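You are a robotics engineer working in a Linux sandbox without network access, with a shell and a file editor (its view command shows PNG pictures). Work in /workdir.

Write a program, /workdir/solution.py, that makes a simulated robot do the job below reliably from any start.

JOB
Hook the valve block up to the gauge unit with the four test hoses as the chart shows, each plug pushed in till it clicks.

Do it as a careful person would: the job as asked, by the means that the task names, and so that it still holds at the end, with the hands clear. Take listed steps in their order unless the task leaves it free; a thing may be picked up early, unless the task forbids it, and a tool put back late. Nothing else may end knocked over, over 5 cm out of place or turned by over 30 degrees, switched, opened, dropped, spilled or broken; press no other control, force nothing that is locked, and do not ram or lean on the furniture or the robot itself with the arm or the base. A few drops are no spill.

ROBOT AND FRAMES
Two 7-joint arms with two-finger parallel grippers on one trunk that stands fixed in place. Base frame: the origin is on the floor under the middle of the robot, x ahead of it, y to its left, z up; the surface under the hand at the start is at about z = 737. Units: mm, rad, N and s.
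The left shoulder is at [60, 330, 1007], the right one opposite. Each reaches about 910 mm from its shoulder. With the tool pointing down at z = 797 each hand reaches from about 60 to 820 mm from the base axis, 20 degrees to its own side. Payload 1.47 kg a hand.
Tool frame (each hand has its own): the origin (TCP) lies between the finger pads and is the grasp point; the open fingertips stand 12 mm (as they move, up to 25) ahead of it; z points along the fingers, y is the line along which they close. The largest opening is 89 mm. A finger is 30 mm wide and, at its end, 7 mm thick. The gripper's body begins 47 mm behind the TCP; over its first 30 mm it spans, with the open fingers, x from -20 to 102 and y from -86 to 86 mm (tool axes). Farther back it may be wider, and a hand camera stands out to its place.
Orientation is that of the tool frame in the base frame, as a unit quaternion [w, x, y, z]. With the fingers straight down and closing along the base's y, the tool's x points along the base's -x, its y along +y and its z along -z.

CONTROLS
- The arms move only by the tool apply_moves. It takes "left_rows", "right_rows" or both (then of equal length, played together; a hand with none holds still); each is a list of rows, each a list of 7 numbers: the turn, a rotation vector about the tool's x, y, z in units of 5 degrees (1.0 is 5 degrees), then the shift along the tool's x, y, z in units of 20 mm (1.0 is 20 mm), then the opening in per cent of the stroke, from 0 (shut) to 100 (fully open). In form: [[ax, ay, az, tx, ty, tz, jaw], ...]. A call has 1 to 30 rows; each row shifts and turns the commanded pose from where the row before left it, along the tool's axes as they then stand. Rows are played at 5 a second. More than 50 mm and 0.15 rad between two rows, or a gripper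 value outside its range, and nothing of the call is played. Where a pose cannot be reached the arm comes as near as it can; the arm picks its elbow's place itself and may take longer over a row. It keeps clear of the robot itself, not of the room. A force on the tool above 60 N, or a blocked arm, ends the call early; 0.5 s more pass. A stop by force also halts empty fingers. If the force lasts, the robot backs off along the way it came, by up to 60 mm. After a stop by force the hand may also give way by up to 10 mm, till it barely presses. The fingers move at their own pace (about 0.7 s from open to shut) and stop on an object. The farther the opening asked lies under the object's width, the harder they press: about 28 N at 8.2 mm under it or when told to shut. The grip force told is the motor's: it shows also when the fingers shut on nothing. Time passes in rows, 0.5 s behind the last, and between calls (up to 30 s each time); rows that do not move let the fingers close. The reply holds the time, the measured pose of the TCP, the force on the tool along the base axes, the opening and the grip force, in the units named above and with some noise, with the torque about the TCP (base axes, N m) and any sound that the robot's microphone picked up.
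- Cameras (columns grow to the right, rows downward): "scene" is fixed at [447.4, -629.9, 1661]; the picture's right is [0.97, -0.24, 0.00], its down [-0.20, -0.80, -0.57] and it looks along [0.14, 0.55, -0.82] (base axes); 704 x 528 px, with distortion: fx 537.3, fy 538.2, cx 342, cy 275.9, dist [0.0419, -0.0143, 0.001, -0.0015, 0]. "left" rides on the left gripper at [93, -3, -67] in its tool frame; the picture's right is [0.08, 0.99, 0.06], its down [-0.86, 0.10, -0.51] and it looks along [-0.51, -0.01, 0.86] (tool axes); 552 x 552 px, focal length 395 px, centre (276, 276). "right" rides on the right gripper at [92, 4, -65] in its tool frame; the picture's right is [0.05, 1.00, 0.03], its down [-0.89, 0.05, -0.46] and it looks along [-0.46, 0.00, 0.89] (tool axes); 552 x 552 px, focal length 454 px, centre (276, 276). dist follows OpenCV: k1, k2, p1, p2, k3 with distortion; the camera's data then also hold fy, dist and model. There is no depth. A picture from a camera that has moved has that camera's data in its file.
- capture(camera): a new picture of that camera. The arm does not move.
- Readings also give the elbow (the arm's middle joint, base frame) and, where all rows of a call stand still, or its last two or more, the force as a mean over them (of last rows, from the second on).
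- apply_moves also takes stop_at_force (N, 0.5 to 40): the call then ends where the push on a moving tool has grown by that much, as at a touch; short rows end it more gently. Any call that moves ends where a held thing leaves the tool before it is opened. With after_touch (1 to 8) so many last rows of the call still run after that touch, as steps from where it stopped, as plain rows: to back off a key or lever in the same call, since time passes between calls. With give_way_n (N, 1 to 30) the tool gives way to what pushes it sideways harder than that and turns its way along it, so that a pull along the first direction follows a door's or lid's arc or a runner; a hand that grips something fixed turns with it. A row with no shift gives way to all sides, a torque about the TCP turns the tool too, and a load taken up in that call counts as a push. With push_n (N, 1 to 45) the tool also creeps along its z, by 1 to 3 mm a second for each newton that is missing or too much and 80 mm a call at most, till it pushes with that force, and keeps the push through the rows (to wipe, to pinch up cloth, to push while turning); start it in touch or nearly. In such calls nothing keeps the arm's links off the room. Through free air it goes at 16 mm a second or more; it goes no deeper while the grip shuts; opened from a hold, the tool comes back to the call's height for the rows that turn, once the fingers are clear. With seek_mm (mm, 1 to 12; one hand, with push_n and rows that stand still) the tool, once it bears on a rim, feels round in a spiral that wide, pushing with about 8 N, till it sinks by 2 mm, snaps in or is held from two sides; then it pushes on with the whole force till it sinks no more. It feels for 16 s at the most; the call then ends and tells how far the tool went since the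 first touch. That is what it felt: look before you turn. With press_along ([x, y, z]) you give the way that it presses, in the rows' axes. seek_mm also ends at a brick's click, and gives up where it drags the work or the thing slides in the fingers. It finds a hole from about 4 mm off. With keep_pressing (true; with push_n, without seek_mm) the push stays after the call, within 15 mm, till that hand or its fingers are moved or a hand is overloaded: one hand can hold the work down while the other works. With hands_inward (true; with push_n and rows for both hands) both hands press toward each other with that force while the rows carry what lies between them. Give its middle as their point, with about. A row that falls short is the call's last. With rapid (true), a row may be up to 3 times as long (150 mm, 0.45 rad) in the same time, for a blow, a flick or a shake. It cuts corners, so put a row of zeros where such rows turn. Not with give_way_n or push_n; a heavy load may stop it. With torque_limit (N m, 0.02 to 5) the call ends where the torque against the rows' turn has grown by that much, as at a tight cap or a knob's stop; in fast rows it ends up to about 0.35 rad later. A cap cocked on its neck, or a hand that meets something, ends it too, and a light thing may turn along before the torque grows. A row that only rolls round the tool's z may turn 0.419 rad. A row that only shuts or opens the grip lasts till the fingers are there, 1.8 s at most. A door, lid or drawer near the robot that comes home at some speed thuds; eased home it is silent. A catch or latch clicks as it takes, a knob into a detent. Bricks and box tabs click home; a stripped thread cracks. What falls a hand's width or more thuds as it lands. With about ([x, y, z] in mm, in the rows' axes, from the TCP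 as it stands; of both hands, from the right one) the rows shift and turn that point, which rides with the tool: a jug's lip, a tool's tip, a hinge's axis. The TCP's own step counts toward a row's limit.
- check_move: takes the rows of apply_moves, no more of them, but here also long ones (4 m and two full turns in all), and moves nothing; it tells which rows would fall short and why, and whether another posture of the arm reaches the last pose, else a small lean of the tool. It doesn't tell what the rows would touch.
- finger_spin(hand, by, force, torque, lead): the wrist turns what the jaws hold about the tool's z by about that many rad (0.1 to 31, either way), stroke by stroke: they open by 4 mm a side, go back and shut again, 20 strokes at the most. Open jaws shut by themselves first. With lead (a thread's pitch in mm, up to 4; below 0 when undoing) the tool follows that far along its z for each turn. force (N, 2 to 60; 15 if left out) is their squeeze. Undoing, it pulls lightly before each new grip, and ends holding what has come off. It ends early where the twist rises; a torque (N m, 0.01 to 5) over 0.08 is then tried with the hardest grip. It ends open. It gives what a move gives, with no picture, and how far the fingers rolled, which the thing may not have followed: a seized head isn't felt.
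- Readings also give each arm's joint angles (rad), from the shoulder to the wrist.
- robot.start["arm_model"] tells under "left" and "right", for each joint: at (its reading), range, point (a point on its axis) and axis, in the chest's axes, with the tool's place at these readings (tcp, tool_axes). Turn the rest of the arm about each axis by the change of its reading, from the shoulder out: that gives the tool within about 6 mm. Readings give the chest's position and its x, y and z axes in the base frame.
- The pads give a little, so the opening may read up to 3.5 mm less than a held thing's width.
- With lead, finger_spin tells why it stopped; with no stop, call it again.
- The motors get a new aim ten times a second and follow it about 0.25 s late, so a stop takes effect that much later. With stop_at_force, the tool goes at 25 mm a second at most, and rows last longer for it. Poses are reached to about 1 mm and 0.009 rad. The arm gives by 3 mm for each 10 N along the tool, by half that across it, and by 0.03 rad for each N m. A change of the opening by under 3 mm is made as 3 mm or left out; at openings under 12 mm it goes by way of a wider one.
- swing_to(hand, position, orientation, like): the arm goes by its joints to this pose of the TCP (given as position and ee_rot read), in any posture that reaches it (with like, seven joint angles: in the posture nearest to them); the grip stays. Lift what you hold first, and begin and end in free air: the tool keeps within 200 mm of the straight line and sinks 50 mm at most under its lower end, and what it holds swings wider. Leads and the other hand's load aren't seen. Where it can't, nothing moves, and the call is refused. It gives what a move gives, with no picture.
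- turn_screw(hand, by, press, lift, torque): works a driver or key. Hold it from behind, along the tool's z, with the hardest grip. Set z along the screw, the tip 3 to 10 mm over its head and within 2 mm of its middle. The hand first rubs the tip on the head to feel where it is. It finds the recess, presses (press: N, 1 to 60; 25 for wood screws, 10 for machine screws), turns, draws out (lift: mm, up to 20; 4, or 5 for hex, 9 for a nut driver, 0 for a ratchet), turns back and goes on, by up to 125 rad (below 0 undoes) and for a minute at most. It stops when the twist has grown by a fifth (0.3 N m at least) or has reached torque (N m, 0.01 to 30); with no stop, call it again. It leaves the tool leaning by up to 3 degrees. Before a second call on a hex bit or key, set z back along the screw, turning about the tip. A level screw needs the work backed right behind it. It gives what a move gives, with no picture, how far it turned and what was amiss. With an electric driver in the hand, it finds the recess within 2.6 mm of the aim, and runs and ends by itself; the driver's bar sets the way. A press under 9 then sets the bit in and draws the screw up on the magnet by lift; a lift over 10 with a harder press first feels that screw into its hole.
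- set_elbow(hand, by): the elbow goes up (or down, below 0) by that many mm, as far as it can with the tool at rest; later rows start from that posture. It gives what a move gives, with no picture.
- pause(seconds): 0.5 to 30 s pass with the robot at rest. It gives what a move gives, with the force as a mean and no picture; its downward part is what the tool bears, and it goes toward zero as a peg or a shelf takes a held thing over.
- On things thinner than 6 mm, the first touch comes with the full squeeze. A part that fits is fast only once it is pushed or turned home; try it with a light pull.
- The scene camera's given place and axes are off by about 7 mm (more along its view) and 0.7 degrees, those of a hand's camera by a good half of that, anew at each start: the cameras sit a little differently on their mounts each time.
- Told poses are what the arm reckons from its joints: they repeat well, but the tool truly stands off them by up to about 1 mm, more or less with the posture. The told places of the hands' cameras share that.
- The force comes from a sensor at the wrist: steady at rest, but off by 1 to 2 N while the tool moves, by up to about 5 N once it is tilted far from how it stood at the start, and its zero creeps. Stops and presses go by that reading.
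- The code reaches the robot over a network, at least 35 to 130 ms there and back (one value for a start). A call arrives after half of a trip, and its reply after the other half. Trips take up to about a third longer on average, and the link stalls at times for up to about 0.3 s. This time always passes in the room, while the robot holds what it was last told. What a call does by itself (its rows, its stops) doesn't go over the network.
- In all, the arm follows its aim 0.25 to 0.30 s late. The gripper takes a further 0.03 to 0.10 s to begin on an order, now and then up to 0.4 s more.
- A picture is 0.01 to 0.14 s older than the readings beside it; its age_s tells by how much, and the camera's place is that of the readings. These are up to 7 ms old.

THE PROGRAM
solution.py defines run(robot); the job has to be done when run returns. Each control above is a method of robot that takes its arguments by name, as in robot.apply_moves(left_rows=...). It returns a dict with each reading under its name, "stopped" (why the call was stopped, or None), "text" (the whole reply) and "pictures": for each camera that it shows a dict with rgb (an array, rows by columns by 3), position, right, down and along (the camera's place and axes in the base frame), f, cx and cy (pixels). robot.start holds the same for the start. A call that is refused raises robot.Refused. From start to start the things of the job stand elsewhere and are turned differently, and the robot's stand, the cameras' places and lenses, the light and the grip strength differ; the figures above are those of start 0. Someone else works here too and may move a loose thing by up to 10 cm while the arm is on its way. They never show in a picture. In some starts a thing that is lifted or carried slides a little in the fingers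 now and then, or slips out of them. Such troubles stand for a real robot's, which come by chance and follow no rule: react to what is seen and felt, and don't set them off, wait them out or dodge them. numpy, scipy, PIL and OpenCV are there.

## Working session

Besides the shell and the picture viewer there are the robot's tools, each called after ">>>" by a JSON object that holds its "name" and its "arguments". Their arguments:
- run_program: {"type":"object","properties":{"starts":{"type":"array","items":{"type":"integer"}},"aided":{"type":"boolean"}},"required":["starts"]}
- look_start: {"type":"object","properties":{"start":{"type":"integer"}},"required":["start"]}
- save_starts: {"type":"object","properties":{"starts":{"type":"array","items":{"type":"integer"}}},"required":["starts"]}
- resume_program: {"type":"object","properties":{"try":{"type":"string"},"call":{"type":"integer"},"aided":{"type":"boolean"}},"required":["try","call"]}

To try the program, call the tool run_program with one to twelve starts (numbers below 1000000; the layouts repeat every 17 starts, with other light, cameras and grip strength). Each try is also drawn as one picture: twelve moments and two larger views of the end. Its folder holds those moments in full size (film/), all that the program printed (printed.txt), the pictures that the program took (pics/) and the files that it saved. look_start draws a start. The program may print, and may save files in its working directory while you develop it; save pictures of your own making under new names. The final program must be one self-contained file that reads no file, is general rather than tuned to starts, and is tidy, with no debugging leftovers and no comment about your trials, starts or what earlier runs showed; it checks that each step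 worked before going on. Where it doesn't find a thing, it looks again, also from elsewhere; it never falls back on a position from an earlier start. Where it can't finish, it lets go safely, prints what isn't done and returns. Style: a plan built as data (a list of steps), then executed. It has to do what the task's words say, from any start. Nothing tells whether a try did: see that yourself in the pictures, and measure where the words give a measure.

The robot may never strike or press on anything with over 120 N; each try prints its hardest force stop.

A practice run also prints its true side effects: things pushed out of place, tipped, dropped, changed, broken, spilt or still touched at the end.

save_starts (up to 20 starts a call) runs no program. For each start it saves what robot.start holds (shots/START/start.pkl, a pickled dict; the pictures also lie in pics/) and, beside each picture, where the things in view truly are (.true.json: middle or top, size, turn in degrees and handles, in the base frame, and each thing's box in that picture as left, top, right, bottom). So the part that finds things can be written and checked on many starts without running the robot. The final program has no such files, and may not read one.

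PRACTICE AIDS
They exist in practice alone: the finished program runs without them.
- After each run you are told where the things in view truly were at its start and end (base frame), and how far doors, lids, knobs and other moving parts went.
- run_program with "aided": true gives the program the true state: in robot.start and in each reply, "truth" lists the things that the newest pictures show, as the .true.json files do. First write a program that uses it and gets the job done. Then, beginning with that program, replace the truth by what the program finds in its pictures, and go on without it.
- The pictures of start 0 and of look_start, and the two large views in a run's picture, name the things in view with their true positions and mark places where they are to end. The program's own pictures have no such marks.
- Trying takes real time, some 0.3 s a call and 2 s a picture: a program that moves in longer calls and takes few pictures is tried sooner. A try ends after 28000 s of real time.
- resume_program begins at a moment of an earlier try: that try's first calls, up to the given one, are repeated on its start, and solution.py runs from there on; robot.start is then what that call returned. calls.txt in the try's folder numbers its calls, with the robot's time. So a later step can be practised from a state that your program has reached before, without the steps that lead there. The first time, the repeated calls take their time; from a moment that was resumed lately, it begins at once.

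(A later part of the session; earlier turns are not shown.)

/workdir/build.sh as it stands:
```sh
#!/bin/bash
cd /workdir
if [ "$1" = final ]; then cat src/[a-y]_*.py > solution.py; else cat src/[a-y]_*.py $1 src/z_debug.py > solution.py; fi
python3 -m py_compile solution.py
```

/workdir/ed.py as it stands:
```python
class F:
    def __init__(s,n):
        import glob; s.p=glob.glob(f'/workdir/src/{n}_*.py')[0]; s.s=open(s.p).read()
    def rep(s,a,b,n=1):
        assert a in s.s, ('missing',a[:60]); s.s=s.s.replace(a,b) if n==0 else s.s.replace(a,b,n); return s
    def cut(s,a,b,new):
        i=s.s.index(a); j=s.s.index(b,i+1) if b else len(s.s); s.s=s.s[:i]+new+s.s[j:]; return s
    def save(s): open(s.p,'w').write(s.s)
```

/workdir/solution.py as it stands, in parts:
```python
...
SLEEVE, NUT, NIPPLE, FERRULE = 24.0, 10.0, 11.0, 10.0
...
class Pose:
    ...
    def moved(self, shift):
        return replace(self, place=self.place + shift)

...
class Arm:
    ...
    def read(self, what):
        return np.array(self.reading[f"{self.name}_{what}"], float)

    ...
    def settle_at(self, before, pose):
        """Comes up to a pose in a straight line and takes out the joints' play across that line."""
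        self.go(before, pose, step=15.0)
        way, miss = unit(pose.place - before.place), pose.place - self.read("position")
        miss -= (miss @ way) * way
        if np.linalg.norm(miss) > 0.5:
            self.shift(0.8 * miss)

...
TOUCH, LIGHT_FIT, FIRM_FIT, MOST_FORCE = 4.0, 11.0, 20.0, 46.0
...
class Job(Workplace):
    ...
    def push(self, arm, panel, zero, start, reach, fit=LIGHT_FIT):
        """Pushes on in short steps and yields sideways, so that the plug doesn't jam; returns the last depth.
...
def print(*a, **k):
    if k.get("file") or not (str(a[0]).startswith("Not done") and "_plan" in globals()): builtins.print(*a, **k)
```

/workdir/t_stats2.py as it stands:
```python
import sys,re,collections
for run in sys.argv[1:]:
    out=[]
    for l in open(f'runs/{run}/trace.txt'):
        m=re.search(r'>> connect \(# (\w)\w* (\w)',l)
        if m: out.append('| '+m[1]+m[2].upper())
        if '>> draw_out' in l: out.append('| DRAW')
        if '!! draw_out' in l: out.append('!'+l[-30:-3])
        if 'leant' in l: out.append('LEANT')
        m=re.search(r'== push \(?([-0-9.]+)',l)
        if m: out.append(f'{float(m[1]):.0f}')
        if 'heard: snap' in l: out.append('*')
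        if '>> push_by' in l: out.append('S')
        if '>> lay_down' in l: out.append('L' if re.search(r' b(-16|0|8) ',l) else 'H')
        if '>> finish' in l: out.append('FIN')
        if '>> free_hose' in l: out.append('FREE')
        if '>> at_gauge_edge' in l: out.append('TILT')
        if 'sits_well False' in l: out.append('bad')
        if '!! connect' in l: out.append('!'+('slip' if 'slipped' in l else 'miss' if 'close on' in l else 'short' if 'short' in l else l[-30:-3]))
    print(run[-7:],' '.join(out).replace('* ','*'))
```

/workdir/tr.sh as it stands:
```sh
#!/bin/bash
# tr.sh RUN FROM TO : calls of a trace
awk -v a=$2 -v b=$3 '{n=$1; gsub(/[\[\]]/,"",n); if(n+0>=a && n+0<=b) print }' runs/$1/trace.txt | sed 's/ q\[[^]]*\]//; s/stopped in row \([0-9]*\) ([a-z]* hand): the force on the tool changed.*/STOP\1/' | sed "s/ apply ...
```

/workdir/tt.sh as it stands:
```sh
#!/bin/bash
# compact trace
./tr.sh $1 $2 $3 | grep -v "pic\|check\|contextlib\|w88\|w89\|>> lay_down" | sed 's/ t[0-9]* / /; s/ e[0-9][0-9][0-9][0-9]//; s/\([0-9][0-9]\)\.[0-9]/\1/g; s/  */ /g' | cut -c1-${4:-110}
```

>>> {"name": "run_program", "arguments": {"starts": [179,180,181,182,183,184,185,186,187,194], "aided": true}}

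```text
start 179: the program ran to its end; ended at 601 s after 379 calls; force stops 0; side effects: none; picture: runs/044_start179/film.png
truly, at the start (base frame, mm): red gauge hose middle [530.0, 21.0, 741.0]; red hose plug middle [534.0, 272.0, 746.0], turned 125.0 degrees; red hose plug middle [567.0, -226.0, 746.0], turned 124.0 degrees; green gauge hose middle [479.0, -76.0, 741.0]; green hose plug middle [508.0, 162.0, 746.0], turned 32.0 degrees; green hose plug middle [511.0, -328.0, 746.0], turned 51.0 degrees; white gauge hose middle [661.0, -3.0, 741.0]; white hose plug middle [652.0, 246.0, 746.0], turned 155.0 degrees; white hose plug middle [633.0, -277.0, 746.0], turned 91.0 degrees; blue gauge hose middle [604.0, -25.0, 741.0]; blue hose plug middle [610.0, 252.0, 746.0], turned 89.0 degrees; blue hose plug middle [604.0, -303.0, 746.0], turned 89.0 degrees
truly, at the end (base frame, mm): red gauge hose middle [593.0, -2.0, 755.0]; red hose plug middle [713.0, 174.0, 783.0], turned 20.0 degrees; red hose plug middle [698.0, -181.0, 783.0], turned 96.0 degrees; green gauge hose middle [599.0, -67.0, 758.0]; green hose plug middle [711.0, 123.0, 783.0], turned -47.0 degrees; green hose plug middle [699.0, -258.0, 783.0], turned 150.0 degrees; white gauge hose middle [625.0, -23.0, 754.0]; white hose plug middle [708.0, 72.0, 783.0], turned 147.0 degrees; white hose plug middle [696.0, -104.0, 783.0], turned -88.0 degrees; blue gauge hose middle [597.0, -139.0, 756.0]; blue hose plug middle [706.0, 21.0, 783.0], turned -81.0 degrees; blue hose plug middle [700.0, -335.0, 783.0], turned -11.0 degrees
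truly, parts that move: bag sealer time dial turns from 0 (shut) to 120 (open) degrees: 120 at the start, 120 to 120 on the way, 120 at the end; bag sealer arm turns from -24 (shut) to 0 (open) degrees: -24 at the start, -24 to -24 on the way, -24 at the end
All eight plugs have clicked into the ports that the chart shows.
real 943s cpu 38s

start 180: the program ran to its end; ended at 702 s after 416 calls; force stops 0; side effects: none; picture: runs/044_start180/film.png
truly, at the start (base frame, mm): red gauge hose middle [623.0, -162.0, 750.0]; red hose plug middle [695.0, 72.0, 754.0], turned -141.0 degrees; red hose plug middle [596.0, -408.0, 754.0], turned 31.0 degrees; green gauge hose middle [418.0, -43.0, 749.0]; green hose plug middle [439.0, 214.0, 754.0], turned 41.0 degrees; green hose plug middle [417.0, -311.0, 754.0], turned 109.0 degrees; white gauge hose middle [650.0, -132.0, 749.0]; white hose plug middle [622.0, 143.0, 754.0], turned 94.0 degrees; white hose plug middle [674.0, -408.0, 754.0], turned 96.0 degrees; blue gauge hose middle [535.0, 5.0, 749.0]; blue hose plug middle [611.0, 218.0, 754.0], turned 19.0 degrees; blue hose plug middle [593.0, -251.0, 754.0], turned 100.0 degrees
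truly, at the end (base frame, mm): red gauge hose middle [588.0, -5.0, 762.0]; red hose plug middle [709.0, 164.0, 790.0], turned -88.0 degrees; red hose plug middle [690.0, -158.0, 790.0], turned -102.0 degrees; green gauge hose middle [572.0, -51.0, 767.0]; green hose plug middle [708.0, 114.0, 790.0], turned -32.0 degrees; green hose plug middle [679.0, -232.0, 790.0], turned 64.0 degrees; white gauge hose middle [577.0, -50.0, 763.0]; white hose plug middle [707.0, 64.0, 790.0], turned 13.0 degrees; white hose plug middle [702.0, -84.0, 790.0], turned -180.0 degrees; blue gauge hose middle [573.0, -112.0, 763.0]; blue hose plug middle [706.0, 14.0, 790.0], turned 22.0 degrees; blue hose plug middle [668.0, -306.0, 790.0], turned 101.0 degrees
truly, parts that move: bag sealer time dial turns from 0 (shut) to 120 (open) degrees: 60 at the start, 60 to 60 on the way, 60 at the end
All eight plugs have clicked into the ports that the chart shows.
real 1159s cpu 53s

start 181: the program ran to its end; ended at 629 s after 387 calls; force stops 0; side effects: none; picture: runs/044_start181/film.png
truly, at the start (base frame, mm): red gauge hose middle [604.0, 24.0, 751.0]; red hose plug middle [657.0, 270.0, 755.0], turned 66.0 degrees; red hose plug middle [563.0, -221.0, 755.0], turned 120.0 degrees; green gauge hose middle [500.0, -84.0, 751.0]; green hose plug middle [453.0, 187.0, 755.0], turned 100.0 degrees; green hose plug middle [553.0, -354.0, 755.0], turned 101.0 degrees; white gauge hose middle [631.0, -74.0, 751.0]; white hose plug middle [691.0, 188.0, 755.0], turned 64.0 degrees; white hose plug middle [595.0, -339.0, 755.0], turned 93.0 degrees; blue gauge hose middle [558.0, -72.0, 753.0]; blue hose plug middle [532.0, 141.0, 755.0], turned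 16.0 degrees; blue hose plug middle [451.0, -308.0, 755.0], turned 71.0 degrees
truly, at the end (base frame, mm): red gauge hose middle [576.0, 45.0, 762.0]; red hose plug middle [697.0, 186.0, 790.0], turned -6.0 degrees; red hose plug middle [659.0, -119.0, 790.0], turned 70.0 degrees; green gauge hose middle [562.0, -38.0, 763.0]; green hose plug middle [695.0, 139.0, 790.0], turned -78.0 degrees; green hose plug middle [643.0, -189.0, 790.0], turned 82.0 degrees; white gauge hose middle [547.0, -7.0, 764.0]; white hose plug middle [692.0, 91.0, 790.0], turned 85.0 degrees; white hose plug middle [674.0, -50.0, 789.0], turned 95.0 degrees; blue gauge hose middle [573.0, -59.0, 769.0]; blue hose plug middle [687.0, 44.0, 790.0], turned -91.0 degrees; blue hose plug middle [628.0, -258.0, 790.0], turned 78.0 degrees
truly, parts that move: bag sealer arm turns from -24 (shut) to 0 (open) degrees: -24 at the start, -24 to -24 on the way, -24 at the end
connect('green', 'gauge unit', 2): the hose holds the plug back
All eight plugs have clicked into the ports that the chart shows.
real 1041s cpu 46s

start 182: the program ran to its end; ended at 729 s after 415 calls; force stops 0; side effects: none; picture: runs/044_start182/film.png
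truly, at the start (base frame, mm): red gauge hose middle [570.0, -20.0, 746.0]; red hose plug middle [621.0, 251.0, 751.0], turned 78.0 degrees; red hose plug middle [513.0, -290.0, 751.0], turned 78.0 degrees; green gauge hose middle [422.0, -40.0, 746.0]; green hose plug middle [440.0, 230.0, 751.0], turned 94.0 degrees; green hose plug middle [395.0, -303.0, 751.0], turned 61.0 degrees; white gauge hose middle [652.0, -189.0, 746.0]; white hose plug middle [617.0, 75.0, 751.0], turned 94.0 degrees; white hose plug middle [707.0, -449.0, 751.0], turned -90.0 degrees; blue gauge hose middle [570.0, -160.0, 747.0]; blue hose plug middle [493.0, 95.0, 751.0], turned 120.0 degrees; blue hose plug middle [573.0, -431.0, 751.0], turned 96.0 degrees
truly, at the end (base frame, mm): red gauge hose middle [583.0, -52.0, 758.0]; red hose plug middle [682.0, 140.0, 786.0], turned -12.0 degrees; red hose plug middle [697.0, -204.0, 786.0], turned -113.0 degrees; green gauge hose middle [580.0, -95.0, 766.0]; green hose plug middle [683.0, 91.0, 786.0], turned -16.0 degrees; green hose plug middle [700.0, -278.0, 786.0], turned -121.0 degrees; white gauge hose middle [571.0, -89.0, 761.0]; white hose plug middle [685.0, 42.0, 786.0], turned 90.0 degrees; white hose plug middle [693.0, -131.0, 786.0], turned -87.0 degrees; blue gauge hose middle [590.0, -163.0, 761.0]; blue hose plug middle [686.0, -7.0, 786.0], turned -34.0 degrees; blue hose plug middle [705.0, -351.0, 786.0], turned -87.0 degrees
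truly, parts that move: bag sealer arm turns from -24 (shut) to 0 (open) degrees: -24 at the start, -24 to -24 on the way, -24 at the end
connect('blue', 'valve block', 3): it slipped out of the fingers
connect('white', 'gauge unit', 0): it slipped out of the fingers
connect('white', 'gauge unit', 0): it slipped out of the fingers
All eight plugs have clicked into the ports that the chart shows.
real 1169s cpu 45s

start 183: the program ran to its end; ended at 682 s after 402 calls; force stops 0; side effects: none; picture: runs/044_start183/film.png
truly, at the start (base frame, mm): red gauge hose middle [650.0, -126.0, 746.0]; red hose plug middle [595.0, 132.0, 749.0], turned 175.0 degrees; red hose plug middle [701.0, -366.0, 749.0], turned -78.0 degrees; green gauge hose middle [413.0, 13.0, 744.0]; green hose plug middle [402.0, 269.0, 749.0], turned -10.0 degrees; green hose plug middle [416.0, -251.0, 748.0], turned 119.0 degrees; white gauge hose middle [618.0, -27.0, 745.0]; white hose plug middle [679.0, 229.0, 748.0], turned 63.0 degrees; white hose plug middle [647.0, -286.0, 748.0], turned 72.0 degrees; blue gauge hose middle [483.0, -2.0, 744.0]; blue hose plug middle [462.0, 255.0, 748.0], turned 119.0 degrees; blue hose plug middle [540.0, -258.0, 748.0], turned 113.0 degrees; gauge unit middle [740.0, -172.0, 809.0], turned -89.0 degrees
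truly, at the end (base frame, mm): red gauge hose middle [583.0, -19.0, 757.0]; red hose plug middle [672.0, 175.0, 781.0], turned 92.0 degrees; red hose plug middle [682.0, -134.0, 781.0], turned -92.0 degrees; green gauge hose middle [559.0, -50.0, 759.0]; green hose plug middle [675.0, 130.0, 781.0], turned -81.0 degrees; green hose plug middle [679.0, -202.0, 781.0], turned 106.0 degrees; white gauge hose middle [550.0, -24.0, 754.0]; white hose plug middle [678.0, 85.0, 781.0], turned 95.0 degrees; white hose plug middle [683.0, -67.0, 781.0], turned 94.0 degrees; blue gauge hose middle [554.0, -102.0, 759.0]; blue hose plug middle [681.0, 40.0, 781.0], turned -76.0 degrees; blue hose plug middle [676.0, -269.0, 781.0], turned 26.0 degrees; gauge unit middle [732.0, -170.0, 809.0], turned -92.0 degrees
truly, parts that move: bag sealer time dial turns from 0 (shut) to 120 (open) degrees: -0 at the start, -0 to -0 on the way, -0 at the end
connect('white', 'valve block', 2): it slipped out of the fingers
connect('red', 'gauge unit', 1): it slipped out of the fingers
All eight plugs have clicked into the ports that the chart shows.
real 1134s cpu 44s

start 184: the program ran to its end; ended at 858 s after 506 calls; force stops 0; side effects: none; picture: runs/044_start184/film.png
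truly, at the start (base frame, mm): red gauge hose middle [586.0, -5.0, 736.0]; red hose plug middle [661.0, 254.0, 740.0], turned 57.0 degrees; red hose plug middle [589.0, -257.0, 740.0], turned -116.0 degrees; green gauge hose middle [495.0, -50.0, 735.0]; green hose plug middle [513.0, 209.0, 740.0], turned 108.0 degrees; green hose plug middle [488.0, -319.0, 740.0], turned 83.0 degrees; white gauge hose middle [688.0, -122.0, 735.0]; white hose plug middle [644.0, 153.0, 740.0], turned 100.0 degrees; white hose plug middle [723.0, -398.0, 743.0], turned 147.0 degrees; blue gauge hose middle [556.0, -91.0, 735.0]; blue hose plug middle [558.0, 179.0, 740.0], turned 98.0 degrees; blue hose plug middle [509.0, -362.0, 740.0], turned 83.0 degrees; gauge unit middle [744.0, -186.0, 810.0], turned -96.0 degrees
truly, at the end (base frame, mm): red gauge hose middle [582.0, 16.0, 748.0]; red hose plug middle [706.0, 171.0, 777.0], turned 33.0 degrees; red hose plug middle [697.0, -139.0, 777.0], turned 96.0 degrees; green gauge hose middle [574.0, -43.0, 750.0]; green hose plug middle [704.0, 120.0, 777.0], turned 17.0 degrees; green hose plug middle [687.0, -215.0, 777.0], turned 99.0 degrees; white gauge hose middle [653.0, -70.0, 753.0]; white hose plug middle [703.0, 68.0, 777.0], turned -87.0 degrees; white hose plug middle [705.0, -62.0, 777.0], turned 90.0 degrees; blue gauge hose middle [590.0, -110.0, 751.0]; blue hose plug middle [700.0, 16.0, 778.0], turned -175.0 degrees; blue hose plug middle [678.0, -292.0, 778.0], turned 83.0 degrees; gauge unit middle [751.0, -184.0, 809.0], turned -97.0 degrees
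truly, parts that move: bag sealer time dial turns from 0 (shut) to 120 (open) degrees: 60 at the start, 60 to 60 on the way, 60 at the end; bag sealer arm turns from -24 (shut) to 0 (open) degrees: -24 at the start, -24 to -24 on the way, -24 at the end
All eight plugs have clicked into the ports that the chart shows.
real 1325s cpu 59s

start 185: the program ran to its end; ended at 624 s after 380 calls; force stops 0; side effects: none; picture: runs/044_start185/film.png
truly, at the start (base frame, mm): red gauge hose middle [591.0, -122.0, 734.0]; red hose plug middle [622.0, 141.0, 739.0], turned 94.0 degrees; red hose plug middle [570.0, -385.0, 739.0], turned 104.0 degrees; green gauge hose middle [380.0, -143.0, 734.0]; green hose plug middle [410.0, 111.0, 739.0], turned 78.0 degrees; green hose plug middle [447.0, -391.0, 739.0], turned 113.0 degrees; white gauge hose middle [621.0, -166.0, 734.0]; white hose plug middle [655.0, 109.0, 739.0], turned 89.0 degrees; white hose plug middle [593.0, -440.0, 739.0], turned 75.0 degrees; blue gauge hose middle [520.0, -59.0, 734.0]; blue hose plug middle [594.0, 173.0, 739.0], turned 37.0 degrees; blue hose plug middle [480.0, -318.0, 739.0], turned 57.0 degrees; gauge unit middle [728.0, -266.0, 808.0], turned -103.0 degrees
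truly, at the end (base frame, mm): red gauge hose middle [570.0, -44.0, 747.0]; red hose plug middle [687.0, 122.0, 777.0], turned 64.0 degrees; red hose plug middle [680.0, -216.0, 776.0], turned 82.0 degrees; green gauge hose middle [558.0, -106.0, 750.0]; green hose plug middle [684.0, 71.0, 777.0], turned 17.0 degrees; green hose plug middle [663.0, -292.0, 776.0], turned 82.0 degrees; white gauge hose middle [608.0, -119.0, 749.0]; white hose plug middle [681.0, 19.0, 777.0], turned 34.0 degrees; white hose plug middle [697.0, -141.0, 776.0], turned 80.0 degrees; blue gauge hose middle [549.0, -168.0, 749.0]; blue hose plug middle [677.0, -32.0, 777.0], turned -25.0 degrees; blue hose plug middle [646.0, -367.0, 777.0], turned 70.0 degrees; gauge unit middle [730.0, -267.0, 808.0], turned -102.0 degrees
truly, parts that move: bag sealer arm turns from -24 (shut) to 0 (open) degrees: -24 at the start, -24 to -24 on the way, -24 at the end
All eight plugs have clicked into the ports that the chart shows.
real 944s cpu 38s

start 186: the program ran to its end; ended at 796 s after 434 calls; force stops 0; side effects: none; picture: runs/044_start186/film.png
truly, at the start (base frame, mm): red gauge hose middle [635.0, -91.0, 744.0]; red hose plug middle [579.0, 123.0, 748.0], turned 151.0 degrees; red hose plug middle [630.0, -355.0, 748.0], turned 86.0 degrees; green gauge hose middle [540.0, -14.0, 743.0]; green hose plug middle [548.0, 262.0, 748.0], turned 90.0 degrees; green hose plug middle [539.0, -291.0, 748.0], turned 90.0 degrees; white gauge hose middle [430.0, 24.0, 745.0]; white hose plug middle [172.0, 71.0, 740.0], turned -99.0 degrees; white hose plug middle [677.0, -87.0, 748.0], turned -51.0 degrees; blue gauge hose middle [617.0, -159.0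, 745.0]; blue hose plug middle [596.0, 90.0, 748.0], turned -115.0 degrees; blue hose plug middle [716.0, -415.0, 748.0], turned 112.0 degrees
truly, at the end (base frame, mm): red gauge hose middle [607.0, -30.0, 756.0]; red hose plug middle [687.0, 173.0, 784.0], turned -2.0 degrees; red hose plug middle [715.0, -139.0, 784.0], turned 111.0 degrees; green gauge hose middle [598.0, -40.0, 758.0]; green hose plug middle [693.0, 123.0, 784.0], turned 100.0 degrees; green hose plug middle [722.0, -214.0, 784.0], turned -148.0 degrees; white gauge hose middle [617.0, 13.0, 760.0]; white hose plug middle [698.0, 74.0, 784.0], turned 58.0 degrees; white hose plug middle [709.0, -65.0, 784.0], turned 95.0 degrees; blue gauge hose middle [607.0, -158.0, 756.0]; blue hose plug middle [704.0, 25.0, 784.0], turned 43.0 degrees; blue hose plug middle [729.0, -288.0, 784.0], turned -45.0 degrees
truly, parts that move: bag sealer time dial turns from 0 (shut) to 120 (open) degrees: 120 at the start, 120 to 120 on the way, 120 at the end; bag sealer arm turns from -24 (shut) to 0 (open) degrees: -24 at the start, -24 to -24 on the way, -24 at the end
connect('green', 'valve block', 1): it slipped out of the fingers
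All eight plugs have clicked into the ports that the chart shows.
real 1304s cpu 50s

start 187: the program ran to its end; ended at 710 s after 438 calls; force stops 0; side effects: none; picture: runs/044_start187/film.png
truly, at the start (base frame, mm): red gauge hose middle [630.0, -188.0, 740.0]; red hose plug middle [569.0, 47.0, 744.0], turned 142.0 degrees; red hose plug middle [658.0, -445.0, 744.0], turned 119.0 degrees; green gauge hose middle [449.0, -129.0, 741.0]; green hose plug middle [503.0, 134.0, 744.0], turned 70.0 degrees; green hose plug middle [441.0, -396.0, 744.0], turned 64.0 degrees; white gauge hose middle [681.0, -119.0, 740.0]; white hose plug middle [623.0, 146.0, 744.0], turned 121.0 degrees; white hose plug middle [698.0, -391.0, 744.0], turned 73.0 degrees; blue gauge hose middle [436.0, -46.0, 740.0]; blue hose plug middle [380.0, 214.0, 744.0], turned 85.0 degrees; blue hose plug middle [526.0, -287.0, 744.0], turned 139.0 degrees
truly, at the end (base frame, mm): red gauge hose middle [592.0, -71.0, 752.0]; red hose plug middle [686.0, 129.0, 781.0], turned -63.0 degrees; red hose plug middle [695.0, -207.0, 781.0], turned 138.0 degrees; green gauge hose middle [590.0, -117.0, 757.0]; green hose plug middle [689.0, 78.0, 781.0], turned 28.0 degrees; green hose plug middle [710.0, -282.0, 782.0], turned 1.0 degrees; white gauge hose middle [583.0, -52.0, 752.0]; white hose plug middle [693.0, 27.0, 781.0], turned 93.0 degrees; white hose plug middle [680.0, -132.0, 781.0], turned 113.0 degrees; blue gauge hose middle [597.0, -202.0, 754.0]; blue hose plug middle [697.0, -24.0, 781.0], turned 92.0 degrees; blue hose plug middle [724.0, -357.0, 781.0], turned 101.0 degrees
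truly, parts that move: bag sealer time dial turns from 0 (shut) to 120 (open) degrees: 120 at the start, 120 to 120 on the way, 120 at the end
All eight plugs have clicked into the ports that the chart shows.
real 1193s cpu 43s

start 194: the program ran to its end; ended at 679 s after 453 calls; force stops 0; side effects: none; picture: runs/044_start194/film.png
truly, at the start (base frame, mm): red gauge hose middle [531.0, 67.0, 735.0]; red hose plug middle [525.0, 333.0, 740.0], turned 87.0 degrees; red hose plug middle [636.0, -174.0, 740.0], turned 103.0 degrees; green gauge hose middle [364.0, 36.0, 735.0]; green hose plug middle [328.0, 309.0, 740.0], turned 84.0 degrees; green hose plug middle [424.0, -234.0, 740.0], turned 110.0 degrees; white gauge hose middle [638.0, -59.0, 735.0]; white hose plug middle [619.0, 207.0, 740.0], turned 67.0 degrees; white hose plug middle [678.0, -323.0, 740.0], turned 127.0 degrees; blue gauge hose middle [516.0, -61.0, 735.0]; blue hose plug middle [441.0, 206.0, 740.0], turned 106.0 degrees; blue hose plug middle [596.0, -326.0, 740.0], turned 106.0 degrees; gauge unit middle [736.0, -146.0, 808.0], turned -82.0 degrees
truly, at the end (base frame, mm): red gauge hose middle [566.0, 48.0, 747.0]; red hose plug middle [673.0, 239.0, 776.0], turned 17.0 degrees; red hose plug middle [674.0, -116.0, 776.0], turned -120.0 degrees; green gauge hose middle [572.0, -11.0, 756.0]; green hose plug middle [677.0, 189.0, 776.0], turned -4.0 degrees; green hose plug middle [684.0, -191.0, 776.0], turned -105.0 degrees; white gauge hose middle [565.0, -16.0, 750.0]; white hose plug middle [681.0, 138.0, 776.0], turned 54.0 degrees; white hose plug middle [664.0, -40.0, 776.0], turned -132.0 degrees; blue gauge hose middle [577.0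, -87.0, 749.0]; blue hose plug middle [685.0, 88.0, 776.0], turned -2.0 degrees; blue hose plug middle [694.0, -266.0, 776.0], turned -93.0 degrees; gauge unit middle [736.0, -146.0, 808.0], turned -82.0 degrees
truly, parts that move: bag sealer time dial turns from 0 (shut) to 120 (open) degrees: 60 at the start, 60 to 60 on the way, 60 at the end; bag sealer arm turns from -24 (shut) to 0 (open) degrees: -24 at the start, -24 to -24 on the way, -24 at the end
connect('white', 'valve block', 2): it slipped out of the fingers
All eight plugs have clicked into the ports that the chart shows.
real 1079s cpu 54s
```

```bash
cd /workdir; python3 t_stats2.py $(cd runs; ls -d 044_*) | cut -c1-230; python3 t_push.py $(cd runs; ls -d 044_*) | cut -c1-170; grep -H "room_beside\|swing_gauge" runs/044_*/trace.txt | cut -c1-120; grep -n "holds the plug" runs/044_start181/trace.txt | head -1
```

```text
tart179 | gV *15 | wV L *14 | bV *13 | rV *14 | wG H *14 | rG *14 | gG *14 | bG *14
tart180 | DRAW FREE L | wV *15 | rV *15 | bV *16 | gV *14 | wG H *14 | rG L *13 | bG *13 | gG *14
tart181 | DRAW FREE L | bV *12 | wV L *14 | gV *14 | rV *14 | wG *14 | rG *13 | gG !he hose holds the plug back | gG *13 | bG *13
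tart182 | DRAW FREE L | wV *14 | bV !slip | bV *14 | gV *14 | rV *15 | rG bad L *14 | wG !slip | wG !slip | wG *13 | gG *13 | bG *12
tart183 | rV FREE TILT *12 | wV L !slip | wV *14 | bV *14 | gV *13 | wG L *12 | rG !slip | rG *15 | gG *14 | bG *12
tart184 | DRAW FREE TILT L | wV *15 | bV *13 | gV *14 | rV *15 | wG L L L *12 | rG *15 | gG 16 S *6 | bG *14
tart185 | wV L *15 | bV *13 | rV *14 | gV *14 | wG L *17 | rG *14 | gG *15 | bG *16
tart186 H | DRAW | bV *13 | rV *14 | wV L bad L *13 | gV !slip | gV *14 | wG H *14 | rG *13 | gG *13 | bG *14
tart187 | DRAW FREE TILT L | rV *14 | wV *13 | gV *15 | bV *14 | wG H 3 2 15 S *8 | rG *13 | bG *13 | gG *14
tart194 | DRAW | bV *14 | wV !slip | wV *13 | gV *13 | rV *13 | wG L *13 | rG L *13 | gG 2 2 13 S *8 | bG 15 S *7
tart184 gG 0 409 --  0.3:(2,-1,-1) 1.9:(5,-1,-2) 3.7:(7,-1,-2) 5.0:(10,-2,-1) 7.2:(13,-2,0) dz 0.5 dy -0.6
tart187 wG 0 246 --  2.1:(0,-0,-0) 2.6:(7,-1,2) 3.0:(13,-1,1) dz -0.2 dy 0.5
tart187 wG 1 254 --  2.2:(2,-0,-0) 2.2:(7,-1,1) 2.3:(14,-1,2) dz 0.1 dy 0.2
tart187 wG 2 262 --  2.2:(1,-0,-1) 3.7:(6,-1,-1) 3.8:(13,-2,2) 4.8:(6,0,-4) 10.1:(14,-2,3) dz 0.9 dy -0.8
tart194 gG 0 328 --  0.3:(-0,-1,-1) 1.5:(3,-1,0) 1.5:(9,-1,2) 1.8:(16,-1,4) dz -0.7 dy 0.5
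tart194 gG 1 336 --  0.3:(-0,-1,-1) 1.5:(3,-1,-2) 2.2:(10,-1,0) 2.3:(16,-1,3) dz -1.6 dy 0.0
tart194 gG 2 345 --  -0.1:(0,-1,-1) 1.9:(3,-1,-1) 2.3:(9,-1,2) 2.6:(18,-1,3) 8.9:(6,-0,-1) dz 1.3 dy -0.5
tart194 bG 0 406 --  2.2:(1,-0,-1) 3.8:(5,-1,-1) 5.2:(11,-2,2) 7.8:(9,-0,-1) 8.9:(14,-0,1) dz 1.5 dy -0.4
V 40 [ 0.1  0.2  3.6 -3.4  0.5 -0.2 13.9] [0.5 0.5 1.1 1.  0.8 0.9 0.8]
G 36 [ 0.  -0.1  3.  -3.2 -0.2 -0.9 13.6] [0.4 0.7 1.2 0.7 0.8 0.9 1. ]
runs/044_start183/trace.txt:[50] == room_beside 141.84
runs/044_start184/trace.txt:[76] == room_beside 125.24
runs/044_start184/trace.txt:[485] >> swing_gauge (# Plug(blue [ 707.2 -302.1  776.5] ax[100.   3.   0.] s0.97) 0.00)
runs/044_start187/trace.txt:[47] == room_beside 234.10
382:[290] !! insert StepFailed('the hose holds the plug back')
```

```bash
cd /workdir && ./tt.sh 044_start181 283 294 150 | sed 's/ q\[[^]]*\]//'; echo; grep -E "calibrate|sighted" runs/044_start184/trace.txt | tail -6 | cut -c1-80; grep -E "calibrate" runs/044_start184/trace.txt | cut -c1-70; ./tt.sh 044_start184 407 434 120 | sed 's/ q\[[^]]*\]//'
```

```text
[284] == examine (Plug(green [ 542 -306 754] ax[ 16. -99. -0.] s0.92) #284)
[285] == choose_grip Grip(Pose([ 541 -298 774] [-81. 9. 0.]) w27 b0 DIRECT c0)
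 286 r n12 [542 -298 796] F[0.0 0.2 0.2] w26
 287 r n11 [542 -298 774] F[-0.2 0.3 0.7] w26 STOP11
 288 r n3 [543 -298 775] F[0.2 0.5 0.7] w13
 289 r n3 [542 -298 795] F[-0.3 0.8 -0.4] w13
[289] == take Plug(green [-4.3 -0. 21] ax[-99. 0. 16.] s0.00)
 290 r n13 [543 -296 830] F[-0.1 3.5 -1.4] w13 STOP3
[290] !! insert StepFailed('the hose holds the plug back')
[290] !! connect StepFailed('the hose holds the plug back')
 291 r n13 [543 -299 775] F[0.0 0.0 0.5] w13 STOP13
 292 r n3 [542 -298 775] F[0.0 0.3 0.4] w27
 293 r n5 [541 -299 964] F[0.2 0.3 -0.2] w27
[294] >> connect (# green gauge unit 2)

[202] == sighted Panel([713.8  93.2 778.3] y-1.5 s1.078)
[232] == sighted Panel([713.7  92.9 778.4] y-1.5 s1.078)
[323] == sighted Panel([ 720.  -183.6  776. ] y0.3 s1.062)
[364] == sighted Panel([ 720.6 -184.4  775.9] y0.3 s1.062)
[408] == sighted Panel([ 721.9 -185.6  775.8] y0.4 s1.062)
[463] == sighted Panel([ 726.2 -186.   776.4] y1.8 s1.062)
[14] == calibrate (Panel([713.5  93.1 777.8] y-1.5 s1.078) [ 0.1 -0.4 
[28] == calibrate (Panel([ 695.5 -180.   778.9] y-5.9 s1.062) [ 0.   0
 407 pause l n0 [737 -162 909] F[10 -6.3 38] w0.0
[408] == in_hand Plug(green [-5.9 0.3 23] ax[-99. -0. 16.] s0.81)
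[408] == sighted Panel([ 721 -185 775] y0.4 s1.062)
[408] == sits_well True
 409 r n3 [674 -224 799] F[-0.3 -0.6 -0.2] w14 O[737 -162 909][9.9 -6.1 38]
 410 r n1 [676 -224 799] F[0.0 -1.1 -0.3] w14 O[737 -162 909][10 -6.2 37]
 411 r n1 [679 -224 798] F[-1.6 -0.9 -1.0] w14 O[737 -162 909][10 -6.3 38]
 412 r n1 [680 -225 797] F[-5.2 -1.1 -1.8] w14 O[737 -162 909][10 -6.4 38]
 413 r n1 [682 -224 797] F[-6.5 -1.0 -2.4] w14 O[737 -162 909][10 -6.4 38]
 414 r n1 [683 -225 797] F[-10 -1.9 -1.3] w14 O[737 -162 909][10 -6.4 38]
 415 r n1 [685 -225 797] F[-12 -1.7 0.5] w14 O[737 -162 909][10 -6.1 38]
 416 r n1 [687 -225 798] F[-13 -1.7 0.2] w14 O[737 -162 909][10 -6.5 37]
 417 r n1 [688 -225 798] F[-20 -1.9 3.7] w14 O[737 -162 909][11 -7.1 37]
 418 r n1 [688 -225 798] F[-25 -2.0 2.6] w14 O[737 -162 909][11 -6.9 37]
 419 r n1 [692 -225 798] F[-23 -1.4 2.1] w14 O[738 -161 909][12 -7.5 37]
 420 r n1 [694 -225 799] F[-22 -1.1 2.3] w14 O[739 -161 909][14 -7.6 37]
 421 r n1 [694 -225 799] F[0.2 -0.5 -2.5] w14 O[739 -161 909][12 -6.8 38]
[421] == push 168
[422] == in_hand Plug(green [-6.2 0.3 24] ax[-99. -0. 16.] s0.85)
[422] == enter_port Plug(green [ 704 -224 776. ] ax[100. 1. -1.] s0.85)
[422] >> push_by_shoulder (# right Panel([ 722 -185 776] y0.4 s1.062) Pose([ 670 -224 795] [0.4 8.6 0. ]))
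 423 r n3 [694 -225 799] F[0.2 -0.9 -0.3] w20 O[739 -161 909][13 -7.1 38]
 424 r n4 [669 -225 796] F[-0.3 -0.5 0.2] w20 O[739 -161 909][13 -7.1 38]
 425 r n3 [669 -225 795] F[0.2 -0.7 -0.3] w7.5 O[739 -161 909][12 -6.9 38]
 426 r n1 [670 -224 794] F[-3.5 -1.0 -0.2] w7.5 O[739 -161 909][13 -7.0 38]
 427 r n1 [671 -224 794] F[-10 -1.7 2.1] w7.5 O[739 -161 909][13 -7.4 37]
 428 r n1 [671 -224 794] F[-14 -1.2 3.6] w7.5 O[739 -161 909][14 -7.8 37]
 429 r n1 [671 -224 794] F[-19 -0.8 3.0] w7.5 O[739 -161 909][14 -7.6 37]
 430 r n1 [671 -224 794] F[-24 -1.8 4.4] w7.5 O[738 -161 909][14 -7.9 37]
 431 r n1 [674 -224 794] F[-23 -0.9 2.3] w7.5 heard: snap O[739 -161 909][15 -7.5 37]
 432 r n1 [673 -224 794] F[0.2 -0.8 -0.4] w7.5 O[739 -161 909][13 -6.7 38]
[432] == push 6.15
 433 r n3 [673 -224 794] F[-0.2 -0.5 -0.1] w27 O[739 -161 909][13 -6.6 38]
 434 r n3 [658 -224 814] F[0.2 -0.8 -0.4] w27 O[739 -161 909][13 -6.4 38]
```

```bash
cd /workdir && python3 - <<'E'
from ed import F
F('i').rep('''            zero, arm.clicked = arm.read("force"), False
            arm.settle_at(mouth.moved(-9 * panel.inward), mouth.moved(-2.5 * panel.inward))
            depth = self.push(arm, panel, zero, mouth.place, NIPPLE * self.scale + 4, fit)
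''','''            arm.settle_at(mouth.moved(-9 * panel.inward), mouth.moved(-2.5 * panel.inward))
            arm.clicked = False
            depth = self.push(arm, panel, arm.read("force"), mouth.place, NIPPLE * self.scale + 4, fit)
''').cut('AIMS = (','# The left hand can','''AIMS = ((0.1, 0.7, LIGHT_FIT), (0.3, 1.7, LIGHT_FIT), (0.1, 0.7, FIRM_FIT), (1.5, 0.7, FIRM_FIT), (-1.5, 0.7, FIRM_FIT),
        (0, -0.8, FIRM_FIT), (0, 3.0, FIRM_FIT), (0, -2.3, FIRM_FIT))
''').save()
E
./build.sh final; cp -r src bak/src_045; wc -l solution.py; awk 'length>130' solution.py | wc -l; grep -n -i -E "debug|trial|truth|layout|start [0-9]|TODO" solution.py; python3 - <<'E'
import ast,re,collections
s=open('/workdir/solution.py').read();t=ast.parse(s)
names={n.name for n in ast.walk(t) if isinstance(n,(ast.FunctionDef,ast.ClassDef))}|{n.id for n in ast.walk(t) if isinstance(n,ast.Name) and n.id.isupper()}
print([n for n in names if len(re.findall(r'\b'+n+r'\b',s))<2])
E
```

```text
1951 solution.py
0
['run']
```

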